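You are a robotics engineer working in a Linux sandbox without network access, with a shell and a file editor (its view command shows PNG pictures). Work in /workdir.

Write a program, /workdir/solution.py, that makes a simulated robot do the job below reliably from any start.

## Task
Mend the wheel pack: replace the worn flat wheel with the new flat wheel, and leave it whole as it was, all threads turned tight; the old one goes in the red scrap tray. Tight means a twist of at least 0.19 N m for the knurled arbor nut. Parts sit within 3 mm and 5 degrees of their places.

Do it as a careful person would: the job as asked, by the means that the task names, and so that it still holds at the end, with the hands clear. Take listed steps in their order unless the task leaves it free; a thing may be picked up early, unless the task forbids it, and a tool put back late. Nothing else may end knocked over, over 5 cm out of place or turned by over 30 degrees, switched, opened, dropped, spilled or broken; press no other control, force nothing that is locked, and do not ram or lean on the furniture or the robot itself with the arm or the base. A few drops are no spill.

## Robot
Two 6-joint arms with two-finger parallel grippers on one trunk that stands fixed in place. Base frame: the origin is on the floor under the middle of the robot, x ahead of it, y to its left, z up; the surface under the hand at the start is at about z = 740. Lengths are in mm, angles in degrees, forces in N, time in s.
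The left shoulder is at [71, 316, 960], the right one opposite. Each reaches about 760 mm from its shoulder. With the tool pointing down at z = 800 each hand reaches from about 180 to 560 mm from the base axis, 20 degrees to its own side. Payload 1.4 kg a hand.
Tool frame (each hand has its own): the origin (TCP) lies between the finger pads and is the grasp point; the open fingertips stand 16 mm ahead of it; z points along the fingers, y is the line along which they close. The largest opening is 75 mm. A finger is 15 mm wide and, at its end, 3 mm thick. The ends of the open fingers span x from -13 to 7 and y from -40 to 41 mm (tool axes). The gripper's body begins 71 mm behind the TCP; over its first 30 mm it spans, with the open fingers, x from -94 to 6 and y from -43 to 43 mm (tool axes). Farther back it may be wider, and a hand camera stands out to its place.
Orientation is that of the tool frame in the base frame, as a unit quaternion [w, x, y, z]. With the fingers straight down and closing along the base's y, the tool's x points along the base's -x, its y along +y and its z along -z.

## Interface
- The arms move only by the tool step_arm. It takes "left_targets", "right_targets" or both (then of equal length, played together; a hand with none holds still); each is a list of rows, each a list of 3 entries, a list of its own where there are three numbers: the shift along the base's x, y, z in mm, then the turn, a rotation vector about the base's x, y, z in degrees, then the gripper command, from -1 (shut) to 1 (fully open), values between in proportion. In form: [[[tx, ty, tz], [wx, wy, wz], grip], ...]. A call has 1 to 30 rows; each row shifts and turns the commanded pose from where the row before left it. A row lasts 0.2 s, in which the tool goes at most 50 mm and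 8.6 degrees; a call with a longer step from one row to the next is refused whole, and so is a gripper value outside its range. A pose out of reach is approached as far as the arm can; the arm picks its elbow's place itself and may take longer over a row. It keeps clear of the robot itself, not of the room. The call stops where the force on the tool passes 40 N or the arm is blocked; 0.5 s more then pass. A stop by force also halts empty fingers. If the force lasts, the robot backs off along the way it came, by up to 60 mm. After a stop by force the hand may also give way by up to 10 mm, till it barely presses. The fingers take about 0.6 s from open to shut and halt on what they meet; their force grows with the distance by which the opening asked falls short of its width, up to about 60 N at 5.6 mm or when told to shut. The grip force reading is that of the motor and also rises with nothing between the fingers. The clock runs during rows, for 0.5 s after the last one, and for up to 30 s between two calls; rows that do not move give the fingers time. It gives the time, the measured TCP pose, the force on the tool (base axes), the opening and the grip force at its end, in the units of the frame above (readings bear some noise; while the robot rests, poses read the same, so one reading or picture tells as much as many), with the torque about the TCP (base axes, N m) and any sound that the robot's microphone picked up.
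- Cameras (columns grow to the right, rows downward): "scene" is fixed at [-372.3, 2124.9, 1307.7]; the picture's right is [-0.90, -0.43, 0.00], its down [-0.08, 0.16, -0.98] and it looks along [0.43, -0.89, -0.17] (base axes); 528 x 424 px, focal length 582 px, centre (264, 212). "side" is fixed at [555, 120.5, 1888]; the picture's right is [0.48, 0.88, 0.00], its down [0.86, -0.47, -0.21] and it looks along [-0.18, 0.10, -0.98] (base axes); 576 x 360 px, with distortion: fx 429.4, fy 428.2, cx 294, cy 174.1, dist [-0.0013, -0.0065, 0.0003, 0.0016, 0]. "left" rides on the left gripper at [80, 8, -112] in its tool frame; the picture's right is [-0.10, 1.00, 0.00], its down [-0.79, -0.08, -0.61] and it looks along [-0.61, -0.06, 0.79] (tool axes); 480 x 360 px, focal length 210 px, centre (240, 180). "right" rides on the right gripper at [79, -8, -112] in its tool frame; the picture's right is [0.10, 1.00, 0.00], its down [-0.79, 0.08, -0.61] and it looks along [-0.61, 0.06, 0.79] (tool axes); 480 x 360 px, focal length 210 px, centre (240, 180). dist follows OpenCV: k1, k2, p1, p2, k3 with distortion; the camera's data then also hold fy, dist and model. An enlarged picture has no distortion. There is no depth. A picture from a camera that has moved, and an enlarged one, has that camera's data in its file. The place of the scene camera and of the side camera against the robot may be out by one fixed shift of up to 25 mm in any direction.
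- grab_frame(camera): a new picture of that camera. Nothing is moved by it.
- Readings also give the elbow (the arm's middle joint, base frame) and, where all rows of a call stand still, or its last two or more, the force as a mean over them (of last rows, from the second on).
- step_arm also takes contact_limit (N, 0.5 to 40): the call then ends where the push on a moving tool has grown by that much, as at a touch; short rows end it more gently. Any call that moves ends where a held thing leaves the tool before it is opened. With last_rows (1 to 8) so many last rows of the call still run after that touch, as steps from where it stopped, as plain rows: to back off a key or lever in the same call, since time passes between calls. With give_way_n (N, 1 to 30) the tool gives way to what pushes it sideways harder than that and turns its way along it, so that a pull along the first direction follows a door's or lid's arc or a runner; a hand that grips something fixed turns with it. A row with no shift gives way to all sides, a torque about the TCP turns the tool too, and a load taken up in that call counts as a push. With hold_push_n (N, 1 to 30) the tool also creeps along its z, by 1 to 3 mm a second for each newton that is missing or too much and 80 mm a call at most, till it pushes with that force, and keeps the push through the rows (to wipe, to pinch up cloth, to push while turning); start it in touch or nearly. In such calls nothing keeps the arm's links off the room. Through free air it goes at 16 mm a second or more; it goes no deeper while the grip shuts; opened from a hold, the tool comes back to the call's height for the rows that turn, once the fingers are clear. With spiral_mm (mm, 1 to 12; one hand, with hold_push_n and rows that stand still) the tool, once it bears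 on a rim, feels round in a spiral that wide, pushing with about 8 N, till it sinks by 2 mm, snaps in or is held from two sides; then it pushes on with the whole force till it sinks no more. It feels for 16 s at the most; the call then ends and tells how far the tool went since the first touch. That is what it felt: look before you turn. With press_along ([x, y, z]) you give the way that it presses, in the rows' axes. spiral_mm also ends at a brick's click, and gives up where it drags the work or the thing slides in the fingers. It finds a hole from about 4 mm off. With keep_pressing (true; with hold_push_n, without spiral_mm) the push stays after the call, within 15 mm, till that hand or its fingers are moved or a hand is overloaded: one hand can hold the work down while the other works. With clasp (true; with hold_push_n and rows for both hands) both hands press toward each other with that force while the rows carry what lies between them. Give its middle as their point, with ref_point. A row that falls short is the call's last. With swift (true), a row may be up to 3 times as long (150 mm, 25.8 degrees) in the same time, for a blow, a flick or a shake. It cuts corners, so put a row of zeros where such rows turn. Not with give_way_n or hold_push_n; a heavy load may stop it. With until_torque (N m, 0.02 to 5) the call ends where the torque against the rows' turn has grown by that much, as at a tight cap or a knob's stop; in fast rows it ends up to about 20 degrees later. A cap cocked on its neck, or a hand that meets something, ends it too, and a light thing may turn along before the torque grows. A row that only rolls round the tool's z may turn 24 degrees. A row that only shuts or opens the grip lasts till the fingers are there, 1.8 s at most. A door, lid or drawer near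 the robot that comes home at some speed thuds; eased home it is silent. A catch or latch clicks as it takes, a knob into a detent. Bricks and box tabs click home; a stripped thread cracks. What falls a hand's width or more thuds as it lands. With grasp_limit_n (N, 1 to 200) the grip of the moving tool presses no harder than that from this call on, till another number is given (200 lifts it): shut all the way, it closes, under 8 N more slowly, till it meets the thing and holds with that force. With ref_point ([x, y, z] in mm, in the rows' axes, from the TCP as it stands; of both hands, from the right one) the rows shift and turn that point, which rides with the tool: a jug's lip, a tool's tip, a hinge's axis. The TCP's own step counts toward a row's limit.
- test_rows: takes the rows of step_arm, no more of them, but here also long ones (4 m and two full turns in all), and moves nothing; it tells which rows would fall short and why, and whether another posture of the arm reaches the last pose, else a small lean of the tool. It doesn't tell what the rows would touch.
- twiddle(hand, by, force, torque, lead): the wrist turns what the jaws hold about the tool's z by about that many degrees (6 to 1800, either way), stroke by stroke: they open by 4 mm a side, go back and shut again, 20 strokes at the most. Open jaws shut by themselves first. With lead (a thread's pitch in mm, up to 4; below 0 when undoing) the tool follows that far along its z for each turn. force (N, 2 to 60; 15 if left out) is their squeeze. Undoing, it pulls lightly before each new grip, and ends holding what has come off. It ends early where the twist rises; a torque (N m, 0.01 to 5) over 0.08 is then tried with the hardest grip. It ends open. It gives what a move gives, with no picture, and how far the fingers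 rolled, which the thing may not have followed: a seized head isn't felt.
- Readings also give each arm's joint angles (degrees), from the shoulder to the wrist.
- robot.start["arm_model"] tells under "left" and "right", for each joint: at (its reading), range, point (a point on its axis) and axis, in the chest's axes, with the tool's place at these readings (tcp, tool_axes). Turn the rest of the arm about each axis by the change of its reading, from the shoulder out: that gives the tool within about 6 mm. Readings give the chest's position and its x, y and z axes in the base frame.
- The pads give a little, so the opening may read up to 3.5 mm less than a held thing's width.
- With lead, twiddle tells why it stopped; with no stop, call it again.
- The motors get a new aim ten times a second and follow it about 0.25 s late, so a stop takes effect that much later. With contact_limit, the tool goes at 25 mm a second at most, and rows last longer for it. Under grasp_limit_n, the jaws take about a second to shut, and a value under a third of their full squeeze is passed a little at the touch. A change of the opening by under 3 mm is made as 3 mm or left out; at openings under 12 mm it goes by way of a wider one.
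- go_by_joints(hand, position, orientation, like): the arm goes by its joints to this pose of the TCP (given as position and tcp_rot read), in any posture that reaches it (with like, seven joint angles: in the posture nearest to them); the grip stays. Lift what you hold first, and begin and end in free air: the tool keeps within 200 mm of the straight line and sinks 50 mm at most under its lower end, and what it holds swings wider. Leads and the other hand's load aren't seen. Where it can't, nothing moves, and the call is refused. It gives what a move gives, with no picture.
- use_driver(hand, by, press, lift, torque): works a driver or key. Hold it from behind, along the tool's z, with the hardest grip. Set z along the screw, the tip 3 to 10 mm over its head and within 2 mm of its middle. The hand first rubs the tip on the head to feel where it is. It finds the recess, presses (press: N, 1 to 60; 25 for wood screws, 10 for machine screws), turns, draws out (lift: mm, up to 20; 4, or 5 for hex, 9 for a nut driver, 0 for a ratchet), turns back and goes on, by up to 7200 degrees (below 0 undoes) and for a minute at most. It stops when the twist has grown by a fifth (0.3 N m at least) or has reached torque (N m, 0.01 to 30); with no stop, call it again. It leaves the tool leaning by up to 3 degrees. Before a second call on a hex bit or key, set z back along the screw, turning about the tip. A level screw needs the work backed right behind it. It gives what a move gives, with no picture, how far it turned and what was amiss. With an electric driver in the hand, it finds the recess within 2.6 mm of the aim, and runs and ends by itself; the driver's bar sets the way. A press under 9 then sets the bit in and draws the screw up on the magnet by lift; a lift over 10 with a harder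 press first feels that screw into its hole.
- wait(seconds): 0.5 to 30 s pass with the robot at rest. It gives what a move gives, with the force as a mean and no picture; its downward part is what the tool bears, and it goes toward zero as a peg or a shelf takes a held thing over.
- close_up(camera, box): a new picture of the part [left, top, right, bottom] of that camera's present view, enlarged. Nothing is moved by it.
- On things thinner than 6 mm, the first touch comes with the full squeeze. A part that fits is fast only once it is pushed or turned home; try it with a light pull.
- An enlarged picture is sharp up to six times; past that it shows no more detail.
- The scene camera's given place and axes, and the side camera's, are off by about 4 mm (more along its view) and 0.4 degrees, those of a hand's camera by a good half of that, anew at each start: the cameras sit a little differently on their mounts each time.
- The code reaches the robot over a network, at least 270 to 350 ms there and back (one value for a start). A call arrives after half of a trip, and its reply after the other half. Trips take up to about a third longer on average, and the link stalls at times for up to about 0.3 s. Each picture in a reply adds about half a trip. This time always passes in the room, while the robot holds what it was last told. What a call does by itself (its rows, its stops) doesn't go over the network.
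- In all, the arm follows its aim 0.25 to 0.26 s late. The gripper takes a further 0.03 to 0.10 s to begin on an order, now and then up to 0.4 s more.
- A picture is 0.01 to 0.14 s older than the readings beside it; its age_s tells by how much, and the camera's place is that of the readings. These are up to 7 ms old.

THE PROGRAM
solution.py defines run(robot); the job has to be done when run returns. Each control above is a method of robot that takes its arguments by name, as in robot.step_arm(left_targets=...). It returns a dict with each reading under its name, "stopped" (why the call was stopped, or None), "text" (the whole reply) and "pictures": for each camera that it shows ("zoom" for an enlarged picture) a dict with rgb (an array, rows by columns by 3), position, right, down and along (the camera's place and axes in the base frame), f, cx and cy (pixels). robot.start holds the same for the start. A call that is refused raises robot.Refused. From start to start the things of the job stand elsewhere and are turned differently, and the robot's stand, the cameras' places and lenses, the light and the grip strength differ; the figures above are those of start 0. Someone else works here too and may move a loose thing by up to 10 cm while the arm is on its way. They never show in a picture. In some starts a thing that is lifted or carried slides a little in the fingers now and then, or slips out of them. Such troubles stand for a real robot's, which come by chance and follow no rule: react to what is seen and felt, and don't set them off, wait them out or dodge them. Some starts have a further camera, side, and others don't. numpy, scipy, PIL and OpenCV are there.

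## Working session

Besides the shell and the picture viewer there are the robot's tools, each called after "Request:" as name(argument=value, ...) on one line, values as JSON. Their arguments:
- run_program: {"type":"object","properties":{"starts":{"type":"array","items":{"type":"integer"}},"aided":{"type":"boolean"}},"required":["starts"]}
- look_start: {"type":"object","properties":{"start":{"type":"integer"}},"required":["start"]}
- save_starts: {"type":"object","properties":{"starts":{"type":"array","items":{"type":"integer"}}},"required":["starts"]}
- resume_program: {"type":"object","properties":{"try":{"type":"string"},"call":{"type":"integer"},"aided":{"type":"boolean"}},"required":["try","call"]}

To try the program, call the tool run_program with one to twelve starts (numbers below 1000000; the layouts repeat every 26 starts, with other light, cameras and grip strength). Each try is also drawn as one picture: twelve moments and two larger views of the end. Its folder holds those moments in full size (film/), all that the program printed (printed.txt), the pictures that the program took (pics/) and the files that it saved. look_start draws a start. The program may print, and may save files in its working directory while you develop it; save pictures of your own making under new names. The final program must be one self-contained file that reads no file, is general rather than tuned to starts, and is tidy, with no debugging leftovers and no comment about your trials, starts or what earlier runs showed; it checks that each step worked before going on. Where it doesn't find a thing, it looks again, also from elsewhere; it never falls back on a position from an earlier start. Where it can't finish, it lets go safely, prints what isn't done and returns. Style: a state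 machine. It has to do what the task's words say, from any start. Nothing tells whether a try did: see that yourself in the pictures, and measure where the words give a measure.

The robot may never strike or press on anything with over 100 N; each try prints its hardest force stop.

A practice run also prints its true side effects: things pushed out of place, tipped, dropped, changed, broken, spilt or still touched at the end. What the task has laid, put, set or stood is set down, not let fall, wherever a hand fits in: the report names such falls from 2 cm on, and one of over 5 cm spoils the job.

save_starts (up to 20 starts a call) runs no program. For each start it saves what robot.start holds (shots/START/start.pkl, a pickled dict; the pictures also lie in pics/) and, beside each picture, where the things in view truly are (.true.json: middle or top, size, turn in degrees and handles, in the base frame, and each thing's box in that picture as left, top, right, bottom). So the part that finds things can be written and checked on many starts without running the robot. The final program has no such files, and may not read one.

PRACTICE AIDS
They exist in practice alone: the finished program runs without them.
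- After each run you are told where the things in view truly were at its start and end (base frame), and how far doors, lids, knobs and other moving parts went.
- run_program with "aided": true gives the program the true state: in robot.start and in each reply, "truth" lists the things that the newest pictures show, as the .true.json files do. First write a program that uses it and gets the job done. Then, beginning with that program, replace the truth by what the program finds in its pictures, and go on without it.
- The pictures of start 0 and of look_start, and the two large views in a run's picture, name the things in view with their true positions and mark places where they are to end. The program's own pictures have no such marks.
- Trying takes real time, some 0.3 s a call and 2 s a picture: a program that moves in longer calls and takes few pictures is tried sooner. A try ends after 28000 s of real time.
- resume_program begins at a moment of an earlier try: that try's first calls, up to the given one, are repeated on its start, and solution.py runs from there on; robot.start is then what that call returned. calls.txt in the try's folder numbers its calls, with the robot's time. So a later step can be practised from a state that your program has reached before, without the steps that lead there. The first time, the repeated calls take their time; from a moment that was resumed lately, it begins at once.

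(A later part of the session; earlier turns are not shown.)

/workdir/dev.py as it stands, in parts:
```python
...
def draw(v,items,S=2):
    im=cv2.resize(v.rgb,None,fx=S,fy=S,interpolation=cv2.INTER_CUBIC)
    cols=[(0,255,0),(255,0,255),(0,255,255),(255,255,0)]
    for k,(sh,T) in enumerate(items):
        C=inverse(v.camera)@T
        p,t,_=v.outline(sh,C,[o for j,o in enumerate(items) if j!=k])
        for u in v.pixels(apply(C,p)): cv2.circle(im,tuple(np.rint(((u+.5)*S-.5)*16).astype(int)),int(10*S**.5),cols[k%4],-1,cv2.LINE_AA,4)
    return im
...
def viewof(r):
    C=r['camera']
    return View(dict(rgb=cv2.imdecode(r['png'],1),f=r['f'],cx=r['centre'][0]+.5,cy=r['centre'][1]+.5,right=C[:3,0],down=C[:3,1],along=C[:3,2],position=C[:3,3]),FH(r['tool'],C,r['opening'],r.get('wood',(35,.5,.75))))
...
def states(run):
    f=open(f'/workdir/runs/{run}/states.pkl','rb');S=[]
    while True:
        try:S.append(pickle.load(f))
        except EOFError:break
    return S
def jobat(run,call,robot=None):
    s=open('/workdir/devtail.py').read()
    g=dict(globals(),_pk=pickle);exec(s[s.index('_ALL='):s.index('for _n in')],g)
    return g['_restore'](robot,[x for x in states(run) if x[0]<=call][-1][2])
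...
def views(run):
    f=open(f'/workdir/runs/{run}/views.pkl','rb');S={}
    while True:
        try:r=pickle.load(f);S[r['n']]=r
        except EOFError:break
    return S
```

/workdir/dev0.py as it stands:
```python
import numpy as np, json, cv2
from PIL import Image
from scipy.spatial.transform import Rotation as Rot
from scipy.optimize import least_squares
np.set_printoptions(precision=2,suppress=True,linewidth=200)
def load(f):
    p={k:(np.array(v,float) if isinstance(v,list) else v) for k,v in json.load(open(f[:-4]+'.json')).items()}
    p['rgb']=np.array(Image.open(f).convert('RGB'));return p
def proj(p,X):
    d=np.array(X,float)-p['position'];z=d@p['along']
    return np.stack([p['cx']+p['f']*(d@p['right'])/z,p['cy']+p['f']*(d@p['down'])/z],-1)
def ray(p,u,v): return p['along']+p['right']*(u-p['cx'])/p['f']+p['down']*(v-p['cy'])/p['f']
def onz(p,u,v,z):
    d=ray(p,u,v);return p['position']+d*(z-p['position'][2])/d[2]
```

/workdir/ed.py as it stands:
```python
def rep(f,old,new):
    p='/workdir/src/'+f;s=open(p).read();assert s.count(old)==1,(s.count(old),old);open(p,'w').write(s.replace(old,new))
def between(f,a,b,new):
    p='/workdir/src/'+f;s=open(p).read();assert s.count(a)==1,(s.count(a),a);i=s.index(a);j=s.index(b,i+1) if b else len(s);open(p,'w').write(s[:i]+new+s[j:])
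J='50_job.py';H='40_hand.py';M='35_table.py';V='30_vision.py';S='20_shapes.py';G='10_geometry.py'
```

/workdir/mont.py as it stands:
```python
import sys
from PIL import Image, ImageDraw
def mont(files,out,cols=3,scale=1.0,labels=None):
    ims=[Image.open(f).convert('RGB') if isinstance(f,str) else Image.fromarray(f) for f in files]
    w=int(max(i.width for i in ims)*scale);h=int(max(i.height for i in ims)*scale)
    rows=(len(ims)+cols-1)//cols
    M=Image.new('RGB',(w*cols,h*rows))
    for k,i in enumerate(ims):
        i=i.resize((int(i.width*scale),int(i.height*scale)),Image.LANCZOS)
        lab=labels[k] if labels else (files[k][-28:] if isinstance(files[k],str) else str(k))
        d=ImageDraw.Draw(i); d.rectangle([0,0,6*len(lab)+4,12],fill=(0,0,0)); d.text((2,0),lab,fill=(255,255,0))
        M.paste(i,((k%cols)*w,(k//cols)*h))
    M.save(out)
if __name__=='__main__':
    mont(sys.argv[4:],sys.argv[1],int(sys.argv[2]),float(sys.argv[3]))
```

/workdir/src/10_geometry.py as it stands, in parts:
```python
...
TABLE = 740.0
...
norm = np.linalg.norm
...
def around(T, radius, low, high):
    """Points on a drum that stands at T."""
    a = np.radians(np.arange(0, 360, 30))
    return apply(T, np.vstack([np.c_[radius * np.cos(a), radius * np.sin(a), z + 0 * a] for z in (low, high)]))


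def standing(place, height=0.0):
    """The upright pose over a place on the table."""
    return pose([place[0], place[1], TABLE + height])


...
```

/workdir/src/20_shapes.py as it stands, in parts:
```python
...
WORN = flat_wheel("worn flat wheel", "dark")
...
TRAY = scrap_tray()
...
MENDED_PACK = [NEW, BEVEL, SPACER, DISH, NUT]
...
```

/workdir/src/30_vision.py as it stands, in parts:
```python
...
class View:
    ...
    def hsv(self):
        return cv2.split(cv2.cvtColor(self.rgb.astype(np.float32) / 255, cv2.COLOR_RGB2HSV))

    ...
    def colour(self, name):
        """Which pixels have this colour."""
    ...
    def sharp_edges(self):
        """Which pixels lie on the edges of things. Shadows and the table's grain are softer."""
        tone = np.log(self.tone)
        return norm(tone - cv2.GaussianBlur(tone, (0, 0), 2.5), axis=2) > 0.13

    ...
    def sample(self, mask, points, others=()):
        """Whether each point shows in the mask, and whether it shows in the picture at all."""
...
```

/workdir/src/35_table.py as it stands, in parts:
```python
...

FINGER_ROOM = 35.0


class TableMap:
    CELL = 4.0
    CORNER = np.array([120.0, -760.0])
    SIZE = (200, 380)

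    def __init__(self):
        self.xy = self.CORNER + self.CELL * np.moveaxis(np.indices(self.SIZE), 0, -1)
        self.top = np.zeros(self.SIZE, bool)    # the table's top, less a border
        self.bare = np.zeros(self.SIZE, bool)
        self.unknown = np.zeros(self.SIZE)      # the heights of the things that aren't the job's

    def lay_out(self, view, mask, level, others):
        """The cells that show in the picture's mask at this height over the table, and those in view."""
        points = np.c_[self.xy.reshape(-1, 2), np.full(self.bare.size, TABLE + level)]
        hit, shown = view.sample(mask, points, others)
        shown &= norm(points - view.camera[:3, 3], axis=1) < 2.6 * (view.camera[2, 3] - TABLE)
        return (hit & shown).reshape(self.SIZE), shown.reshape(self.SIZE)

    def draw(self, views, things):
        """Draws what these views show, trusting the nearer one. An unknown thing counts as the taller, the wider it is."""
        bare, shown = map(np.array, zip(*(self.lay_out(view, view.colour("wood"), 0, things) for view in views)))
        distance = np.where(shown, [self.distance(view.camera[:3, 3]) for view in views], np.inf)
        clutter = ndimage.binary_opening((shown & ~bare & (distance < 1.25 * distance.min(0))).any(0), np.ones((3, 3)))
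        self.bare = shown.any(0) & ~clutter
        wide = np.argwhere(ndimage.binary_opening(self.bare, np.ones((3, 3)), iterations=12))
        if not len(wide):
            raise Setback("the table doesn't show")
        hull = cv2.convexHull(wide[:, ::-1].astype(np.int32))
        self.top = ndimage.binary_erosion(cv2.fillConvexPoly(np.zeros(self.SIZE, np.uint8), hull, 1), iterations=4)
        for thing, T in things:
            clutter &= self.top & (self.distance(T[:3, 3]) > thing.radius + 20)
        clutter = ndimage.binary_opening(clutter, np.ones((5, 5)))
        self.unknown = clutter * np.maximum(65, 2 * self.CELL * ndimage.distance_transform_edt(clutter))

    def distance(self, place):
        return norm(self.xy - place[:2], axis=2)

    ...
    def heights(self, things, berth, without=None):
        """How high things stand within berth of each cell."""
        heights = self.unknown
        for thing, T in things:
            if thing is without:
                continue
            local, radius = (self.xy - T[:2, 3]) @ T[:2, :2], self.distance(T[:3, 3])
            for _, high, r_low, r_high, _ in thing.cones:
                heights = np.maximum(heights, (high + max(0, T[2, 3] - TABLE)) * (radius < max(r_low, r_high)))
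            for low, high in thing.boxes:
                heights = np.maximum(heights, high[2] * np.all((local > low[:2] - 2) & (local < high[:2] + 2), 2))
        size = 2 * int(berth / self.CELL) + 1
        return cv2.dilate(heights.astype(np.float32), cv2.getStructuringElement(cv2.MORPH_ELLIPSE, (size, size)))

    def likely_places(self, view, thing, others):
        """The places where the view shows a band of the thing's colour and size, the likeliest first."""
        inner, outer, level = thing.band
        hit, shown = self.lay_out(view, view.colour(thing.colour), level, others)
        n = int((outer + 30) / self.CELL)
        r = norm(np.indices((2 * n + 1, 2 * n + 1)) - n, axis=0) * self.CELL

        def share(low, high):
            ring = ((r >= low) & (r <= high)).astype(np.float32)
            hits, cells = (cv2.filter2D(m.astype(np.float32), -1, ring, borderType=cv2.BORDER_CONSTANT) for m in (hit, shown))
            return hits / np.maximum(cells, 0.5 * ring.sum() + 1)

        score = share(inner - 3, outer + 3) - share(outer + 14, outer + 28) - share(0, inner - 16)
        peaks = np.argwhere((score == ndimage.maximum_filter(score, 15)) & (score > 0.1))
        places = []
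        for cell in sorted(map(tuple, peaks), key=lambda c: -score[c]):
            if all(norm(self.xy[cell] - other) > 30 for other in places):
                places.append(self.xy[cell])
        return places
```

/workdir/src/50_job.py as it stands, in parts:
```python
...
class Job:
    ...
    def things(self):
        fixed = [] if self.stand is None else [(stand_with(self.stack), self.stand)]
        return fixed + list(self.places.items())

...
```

View /workdir/v/a.png

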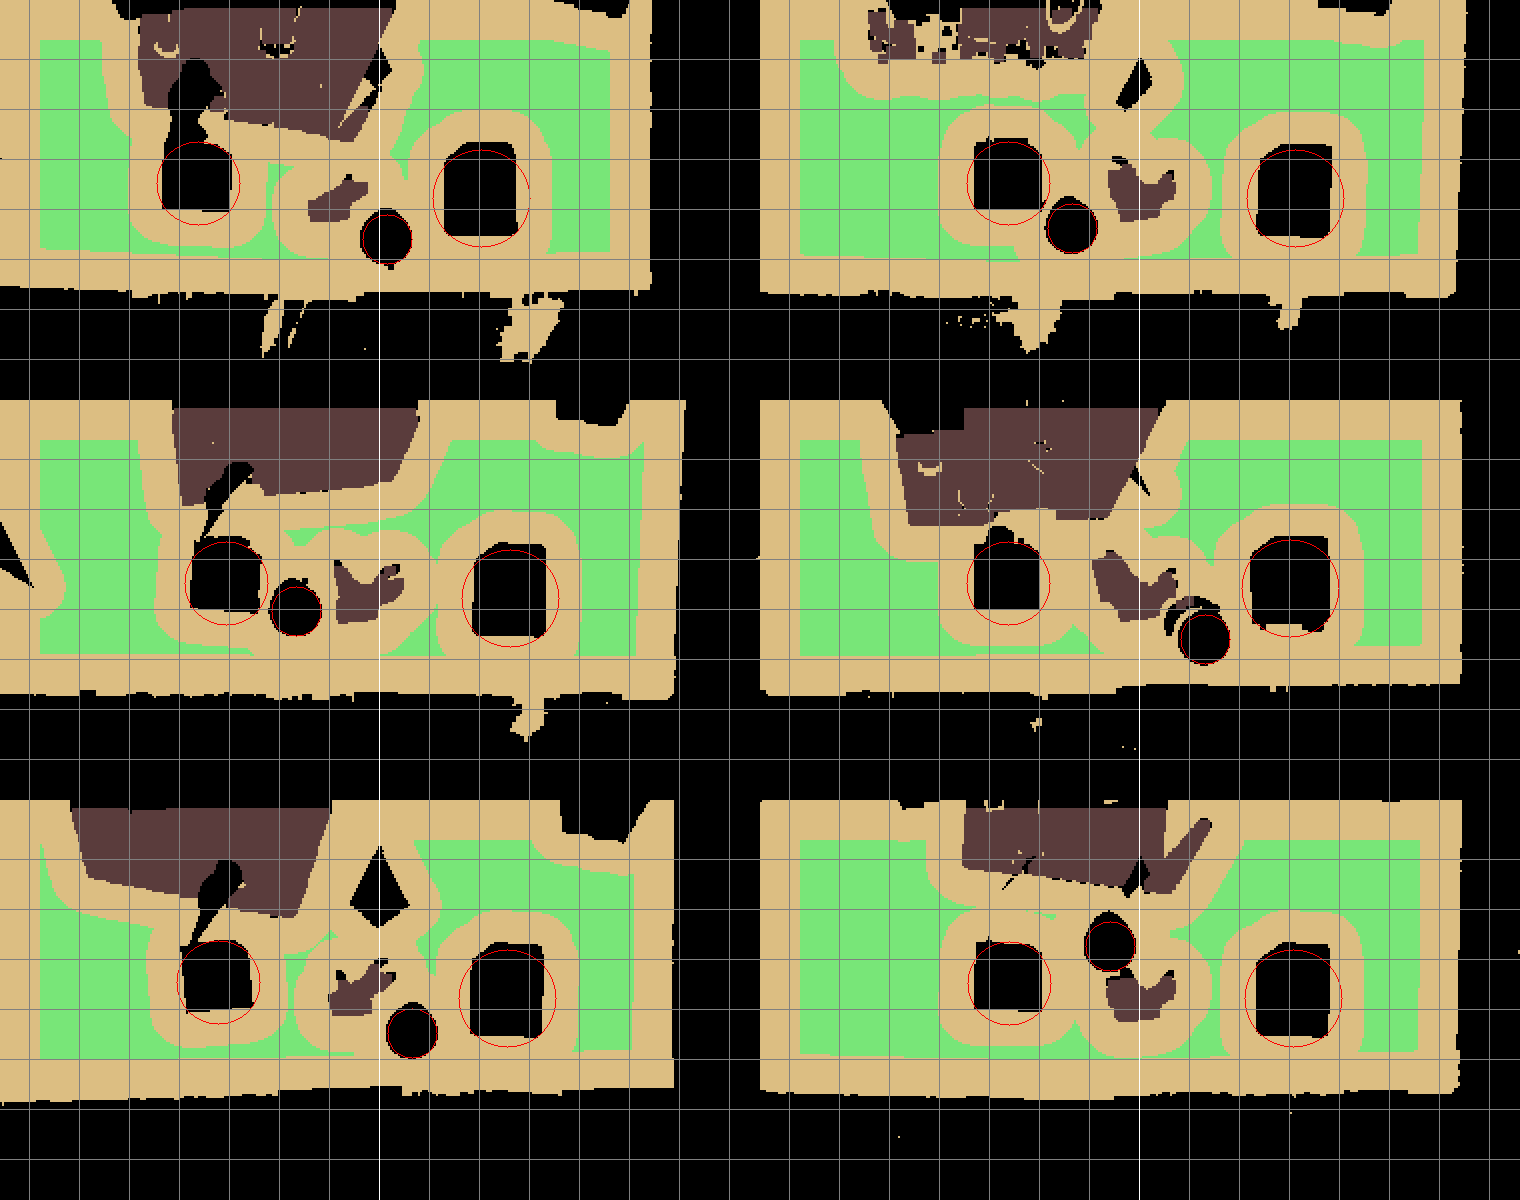

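```bash
cd /workdir && cat > t.py <<'E'
from dev import *
ims=[]
for run in ('016_start14','016_start17'):
    V=views(run);ks=[k for k in V if k<34][-4:]
    print(run,list(V)[:20])
    for k in ks:
        v=viewof(V[k]);print(k,np.round(v.wood,2));ims.append(v.rgb)
    for k in ks:
        v=viewof(V[k]);ims.append(np.dstack([v.colour('wood')*200,v.sharp_edges()*255,v.hsv[1]*255]).astype(np.uint8))
mont(ims,'v/a.png',4)
E
rm -f v/a.png; python3 t.py
```

```text
016_start14 [4, 6, 7, 12, 17, 23, 26, 29, 32, 111, 133, 154, 176, 200]
23 [30.32  0.51  0.69]
26 [30.32  0.51  0.69]
29 [34.41  0.45  0.57]
32 [34.41  0.45  0.57]
016_start17 [4, 6, 7, 12, 17, 24, 27, 30, 33, 119, 133, 139, 142, 145, 148, 162, 184, 206, 227, 239]
24 [34.39  0.44  0.82]
27 [34.39  0.44  0.82]
30 [31.87  0.45  0.85]
33 [31.87  0.45  0.85]
```

View /workdir/v/a.png

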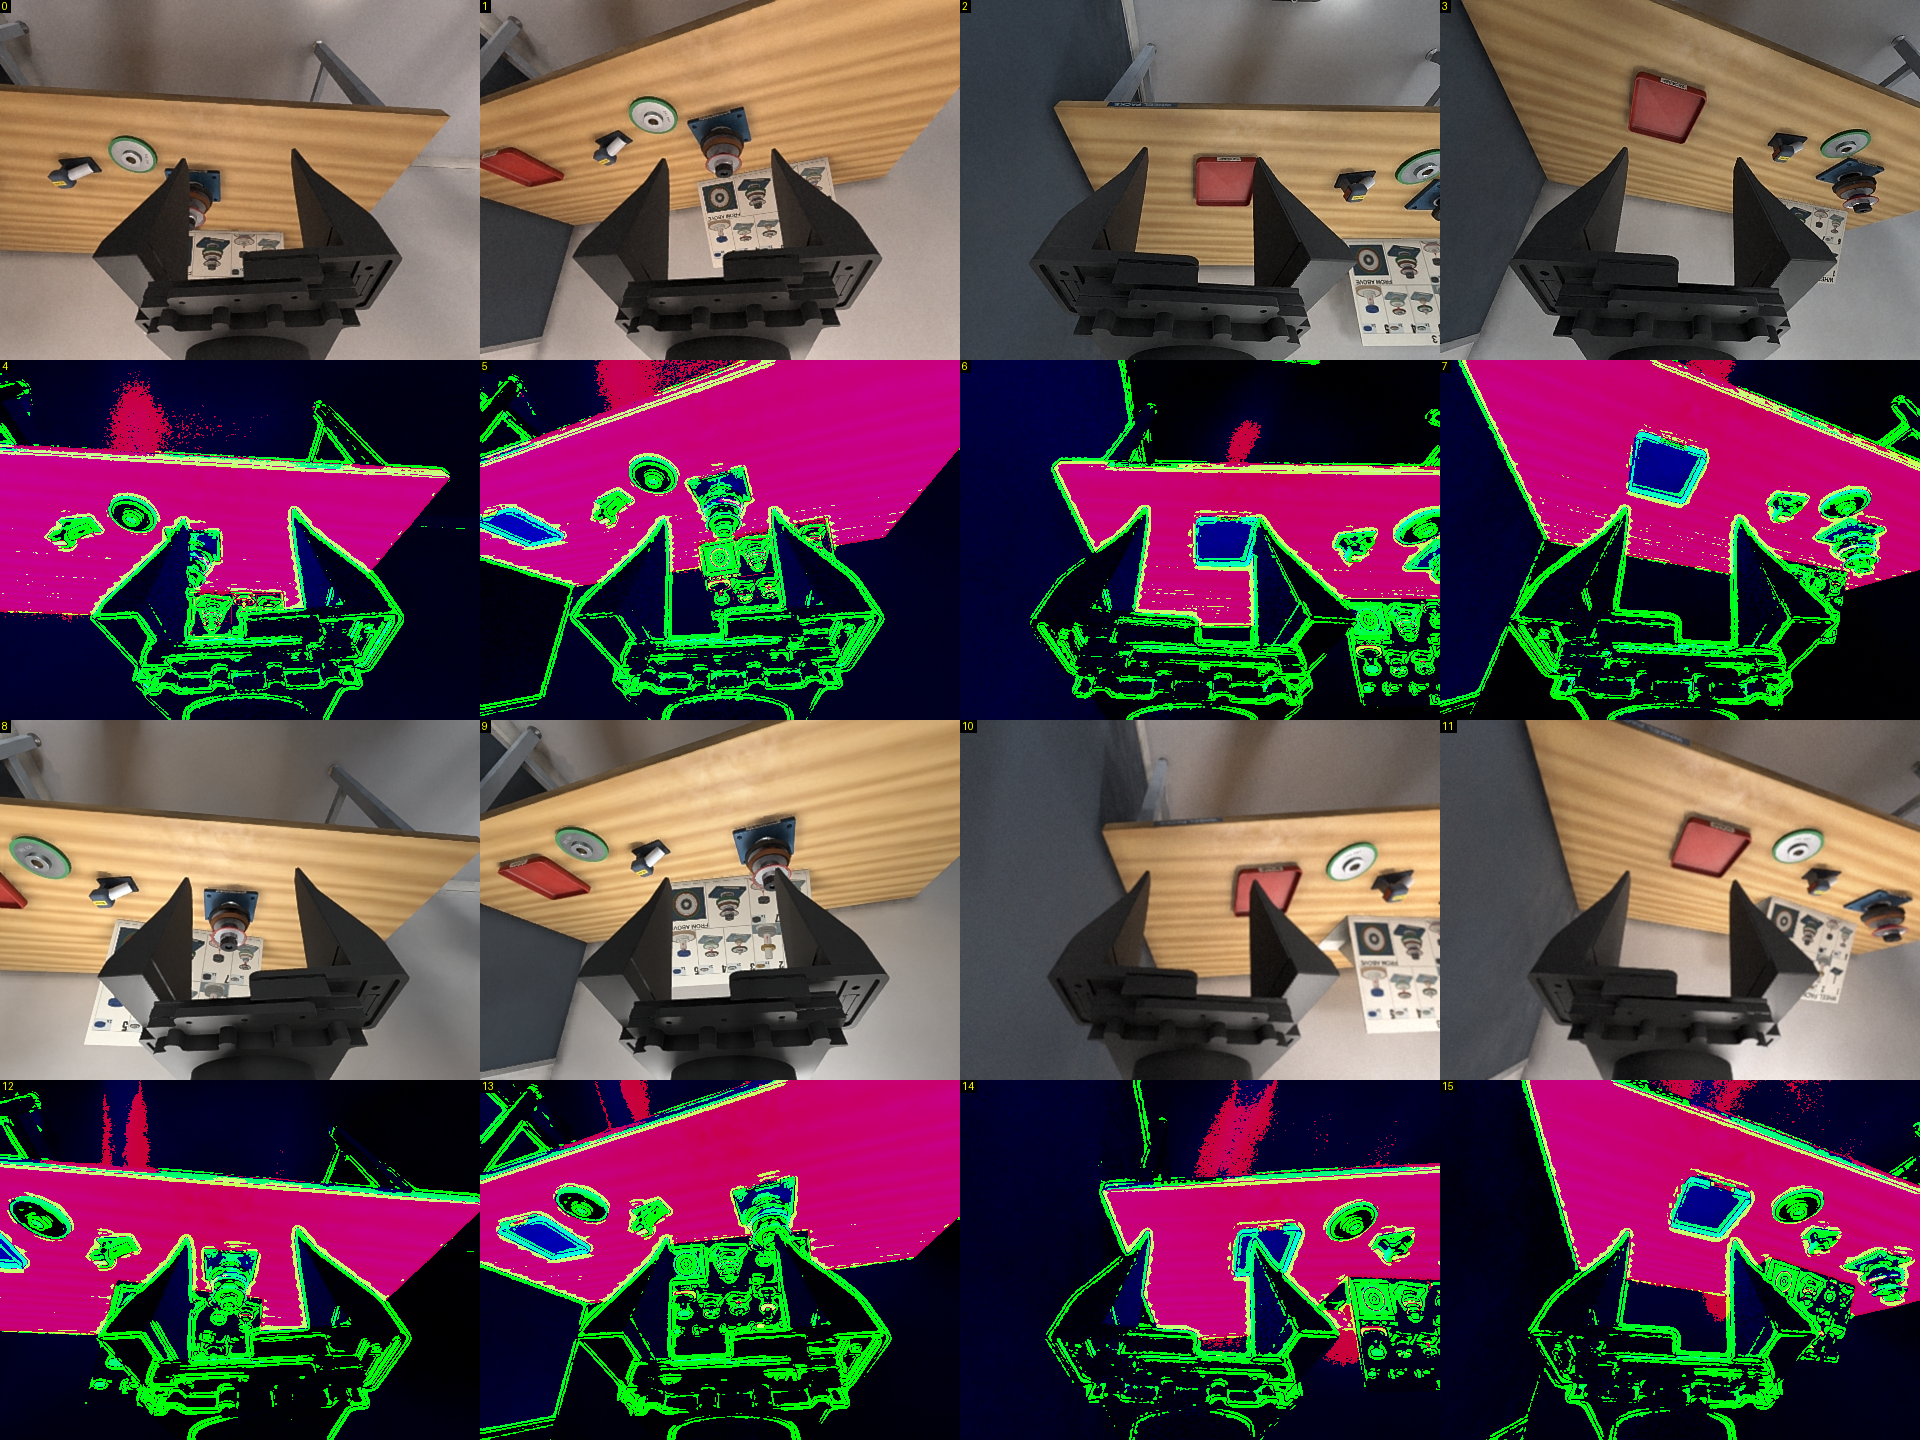

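```bash
cd /workdir && cp -r src src_016 && python3 - <<'E'
from ed import *
rep(M,'''FINGER_ROOM = 35.0

''','''FINGER_ROOM = 35.0


def reshaped(cells, operation, depth, width):
    """A map's layer after a morphological operation with an ellipse of these radii (mm)."""
    size = [2 * int(radius / TableMap.CELL) + 1 for radius in (width, depth)]
    return cv2.morphologyEx(cells.astype(np.float32), operation, cv2.getStructuringElement(cv2.MORPH_ELLIPSE, size))

''')
rep(M,'''        self.bare = np.zeros(self.SIZE, bool)
''','''        self.bare = np.zeros(self.SIZE, bool)
        self.ground = np.ones(self.SIZE, bool)  # where a part can lie; elsewhere the room or a printed board shows
''')
between(M,'''        hull = cv2.convexHull(wide''','''    def distance''','''        hull = cv2.fillConvexPoly(np.zeros(self.SIZE, np.uint8), cv2.convexHull(wide[:, ::-1].astype(np.int32)), 1) > 0
        self.top = ndimage.binary_erosion(hull, iterations=4)
        for thing, T in things:
            clutter &= hull & (self.distance(T[:3, 3]) > thing.radius + 20)
        boards = reshaped(reshaped(clutter, cv2.MORPH_CLOSE, 16, 70), cv2.MORPH_OPEN, 70, 130)
        self.ground = hull & (reshaped(boards, cv2.MORPH_DILATE, 8, 160) == 0)
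        clutter = ndimage.binary_opening(clutter & self.top, np.ones((5, 5))) | (boards > 0)
        self.unknown = clutter * np.maximum(65, 2 * self.CELL * ndimage.distance_transform_edt(clutter))

''')
between(M,'''        size = 2 * int(berth''','''    def likely_places''','''        return reshaped(heights, cv2.MORPH_DILATE, berth, berth)

''')
between(M,'''    def likely_places''',None,'''    def likely_places(self, view, thing, others, last=None):
        """The places where the view shows a band of the thing's colour and size, the likeliest first."""
        inner, outer, level = thing.band
        hit, shown = self.lay_out(view, view.colour(thing.colour), level, others)
        n = int((1.2 * outer + 30) / self.CELL)
        r = norm(np.indices((2 * n + 1, 2 * n + 1)) - n, axis=0) * self.CELL

        def share(low, high):
            ring = ((r >= low) & (r <= high)).astype(np.float32)
            hits, cells = (cv2.filter2D(m.astype(np.float32), -1, ring, borderType=cv2.BORDER_CONSTANT) for m in (hit, shown))
            return hits / np.maximum(cells, 0.5 * ring.sum() + 1)

        score = np.max([share(k * inner - 3, k * outer + 3) - share(k * outer + 14, k * outer + 28) - share(0, k * inner - 16)
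                        for k in (0.88, 1.0, 1.16)], axis=0) * self.ground
        peaks = np.argwhere((score == ndimage.maximum_filter(score, 15)) & (score > 0.1))
        if last is not None:
            score = score - np.maximum(self.distance(last[:3, 3]), 100) / 400
        places = []
        for cell in sorted(map(tuple, peaks), key=lambda c: -score[c]):
            if all(norm(self.xy[cell] - other) > 30 for other in places):
                places.append(self.xy[cell])
        return places


''')
E
cat > t.py <<'E'
from dev import *
import os
ims=[]
runs=[r for r in sorted(os.listdir('runs')) if r[:3] in('016','015')]
for run in runs:
    S=states(run);n=S[1][0];J=jobat(run,n)
    V=views(run);ks=[k for k in V if k<=n][-4:]
    t=TableMap();t.draw([viewof(V[k]) for k in ks],J.things()[:2])
    im=np.zeros(t.SIZE+(3,),np.uint8); im[t.bare]=(220,190,130);im[t.unknown>0]=(90,60,60); im[~t.ground,2]=255
    ims.append(np.ascontiguousarray(im[::-1,::-1]))
mont(ims,'v/a.png',4);print(runs)
E
rm -f v/a.png; python3 t.py; cat mont.py
```

```text
import sys
from PIL import Image, ImageDraw
def mont(files,out,cols=3,scale=1.0,labels=None):
    ims=[Image.open(f).convert('RGB') if isinstance(f,str) else Image.fromarray(f) for f in files]
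    w=int(max(i.width for i in ims)*scale);h=int(max(i.height for i in ims)*scale)
    rows=(len(ims)+cols-1)//cols
    M=Image.new('RGB',(w*cols,h*rows))
    for k,i in enumerate(ims):
        i=i.resize((int(i.width*scale),int(i.height*scale)),Image.LANCZOS)
        lab=labels[k] if labels else (files[k][-28:] if isinstance(files[k],str) else str(k))
        d=ImageDraw.Draw(i); d.rectangle([0,0,6*len(lab)+4,12],fill=(0,0,0)); d.text((2,0),lab,fill=(255,255,0))
        M.paste(i,((k%cols)*w,(k//cols)*h))
    M.save(out)
if __name__=='__main__':
    mont(sys.argv[4:],sys.argv[1],int(sys.argv[2]),float(sys.argv[3]))Traceback (most recent call last):
  File "/workdir/t.py", line 6, in <module>
    S=states(run);n=S[1][0];J=jobat(run,n)
                    ~^^^
IndexError: list index out of range
```

View /workdir/v/a.png

```text
The path /workdir/v/a.png does not exist. Please provide a valid path.
```

```bash
cd /workdir && sed -i "s/in('016','015')/in('016',)/" t.py && python3 t.py
```

```text
['016_start10', '016_start11', '016_start12', '016_start13', '016_start14', '016_start16', '016_start17', '016_start2', '016_start5', '016_start9']
```

View /workdir/v/a.png

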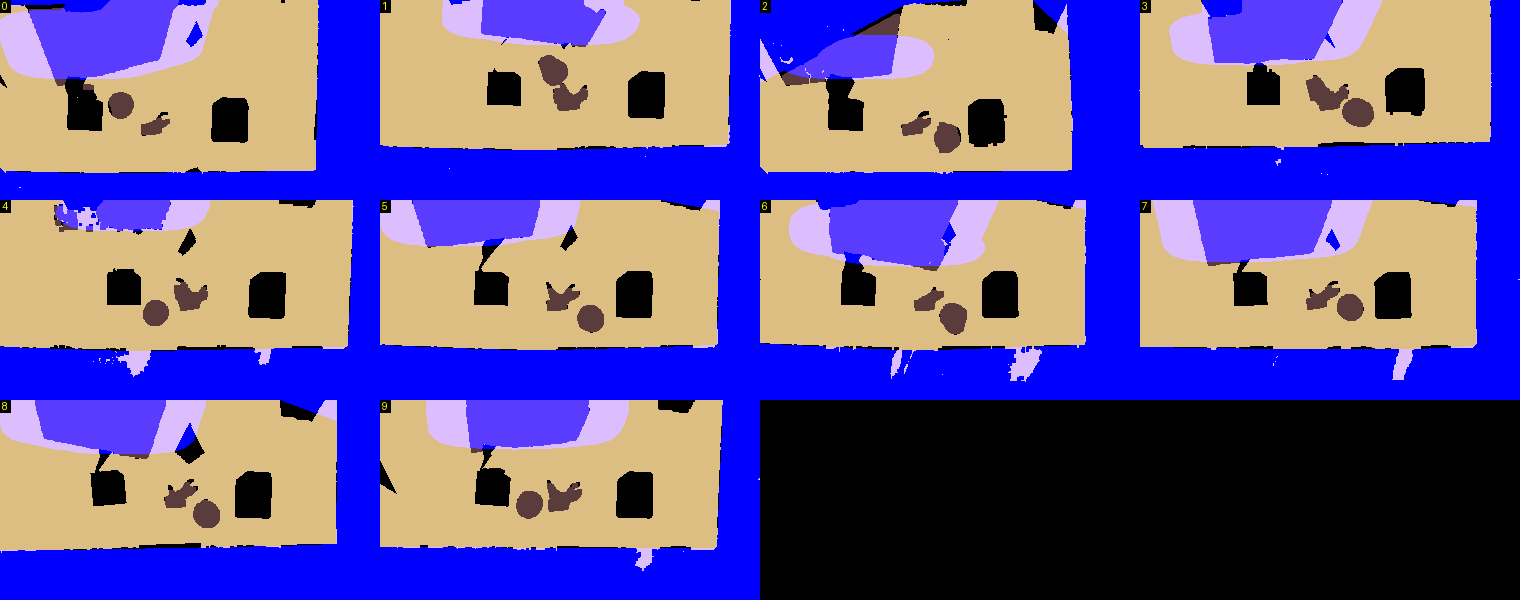

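```bash
cd /workdir && python3 - <<'E'
from ed import *
rep(M,'''            clutter &= hull & (self.distance(T[:3, 3]) > thing.radius + 20)
        boards = reshaped(reshaped(clutter, cv2.MORPH_CLOSE, 16, 70), cv2.MORPH_OPEN, 70, 130)
''','''            clutter &= self.distance(T[:3, 3]) > thing.radius + 20
        boards = reshaped(reshaped(clutter, cv2.MORPH_CLOSE, 16, 70), cv2.MORPH_OPEN, 110, 130) * hull
''')
E
rm -f v/a.png; time python3 t.py
cat > t2.py <<'E'
from dev import *
import os
old={};exec(open('src_016/35_table.py').read(),globals(),old)
ALL={t.name:t for t in MENDED_PACK+[WORN]}
runs=[r for r in sorted(os.listdir('runs')) if r[:3] in('016',)]
R=[]
for run in runs:
    S=states(run);n=S[1][0];J=jobat(run,n)
    V=views(run);ks=[k for k in V if k<=n][-4:]
    t=TableMap();t.draw([viewof(V[k]) for k in ks],J.things()[:2])
    for k,r in V.items():
        v=viewof(r);J=jobat(run,k)
        for th in r['truth'] or []:
            if th['name'] in ALL and 'centre' in th and th['centre'][2]<756:
                p=ALL[th['name']];c=np.array(th['centre'])
                if norm(c-v.camera[:3,3])>2.2*(v.camera[2,3]-TABLE):continue
                oth=[(o,T) for o,T in J.things() if o.name!=p.name and o is not TRAY]
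                if v.sample(v.clear,around(standing(c),p.radius,5,5),oth)[1].mean()<0.8: continue
                rk=[]
                for f in (old['TableMap'].likely_places,TableMap.likely_places):
                    P=f(t,v,p,oth);rk.append(next((i for i,q in enumerate(P) if norm(q-c[:2])<65),99))
                R.append(rk)
                if max(rk)>0: print(run,k,p.name,c,rk)
R=np.array(R);print(len(R),(R==0).mean(0),(R<3).mean(0),(R<6).mean(0))
E
time python3 t2.py
```

```text
['016_start10', '016_start11', '016_start12', '016_start13', '016_start14', '016_start16', '016_start17', '016_start2', '016_start5', '016_start9']
016_start11 177 knurled arbor nut [440. 422. 748.] [1, 0]
016_start11 211 worn flat wheel [399.  49. 750.] [1, 1]
016_start12 155 knurled arbor nut [329. 426. 748.] [2, 1]
016_start13 258 new flat wheel [412. -36. 750.] [99, 3]
016_start13 258 worn flat wheel [ 514. -295.  754.] [11, 9]
016_start13 263 new flat wheel [412. -36. 750.] [1, 0]
016_start14 176 knurled arbor nut [440. 424. 748.] [1, 1]
016_start16 160 knurled arbor nut [440. 422. 748.] [1, 0]
016_start17 119 knurled arbor nut [509. 454. 748.] [1, 0]
016_start17 133 knurled arbor nut [509. 454. 748.] [3, 0]
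016_start17 142 knurled arbor nut [509. 454. 748.] [1, 0]
016_start17 162 knurled arbor nut [509. 454. 748.] [5, 4]
016_start17 239 worn flat wheel [403. 181. 750.] [99, 1]
016_start17 426 worn flat wheel [ 524. -206.  754.] [99, 4]
016_start17 431 worn flat wheel [ 524. -206.  754.] [99, 10]
016_start17 440 worn flat wheel [ 524. -206.  754.] [99, 7]
016_start17 446 worn flat wheel [ 524. -206.  754.] [9, 2]
016_start2 180 knurled arbor nut [440. 438. 748.] [1, 2]
016_start5 136 knurled arbor nut [438. 430. 748.] [1, 0]
140 [0.86 0.91] [0.94 0.96] [0.95 0.98]
real	0m7.912s
user	0m7.529s
sys	0m0.592s

real	0m40.622s
user	0m38.666s
sys	0m2.178s
```

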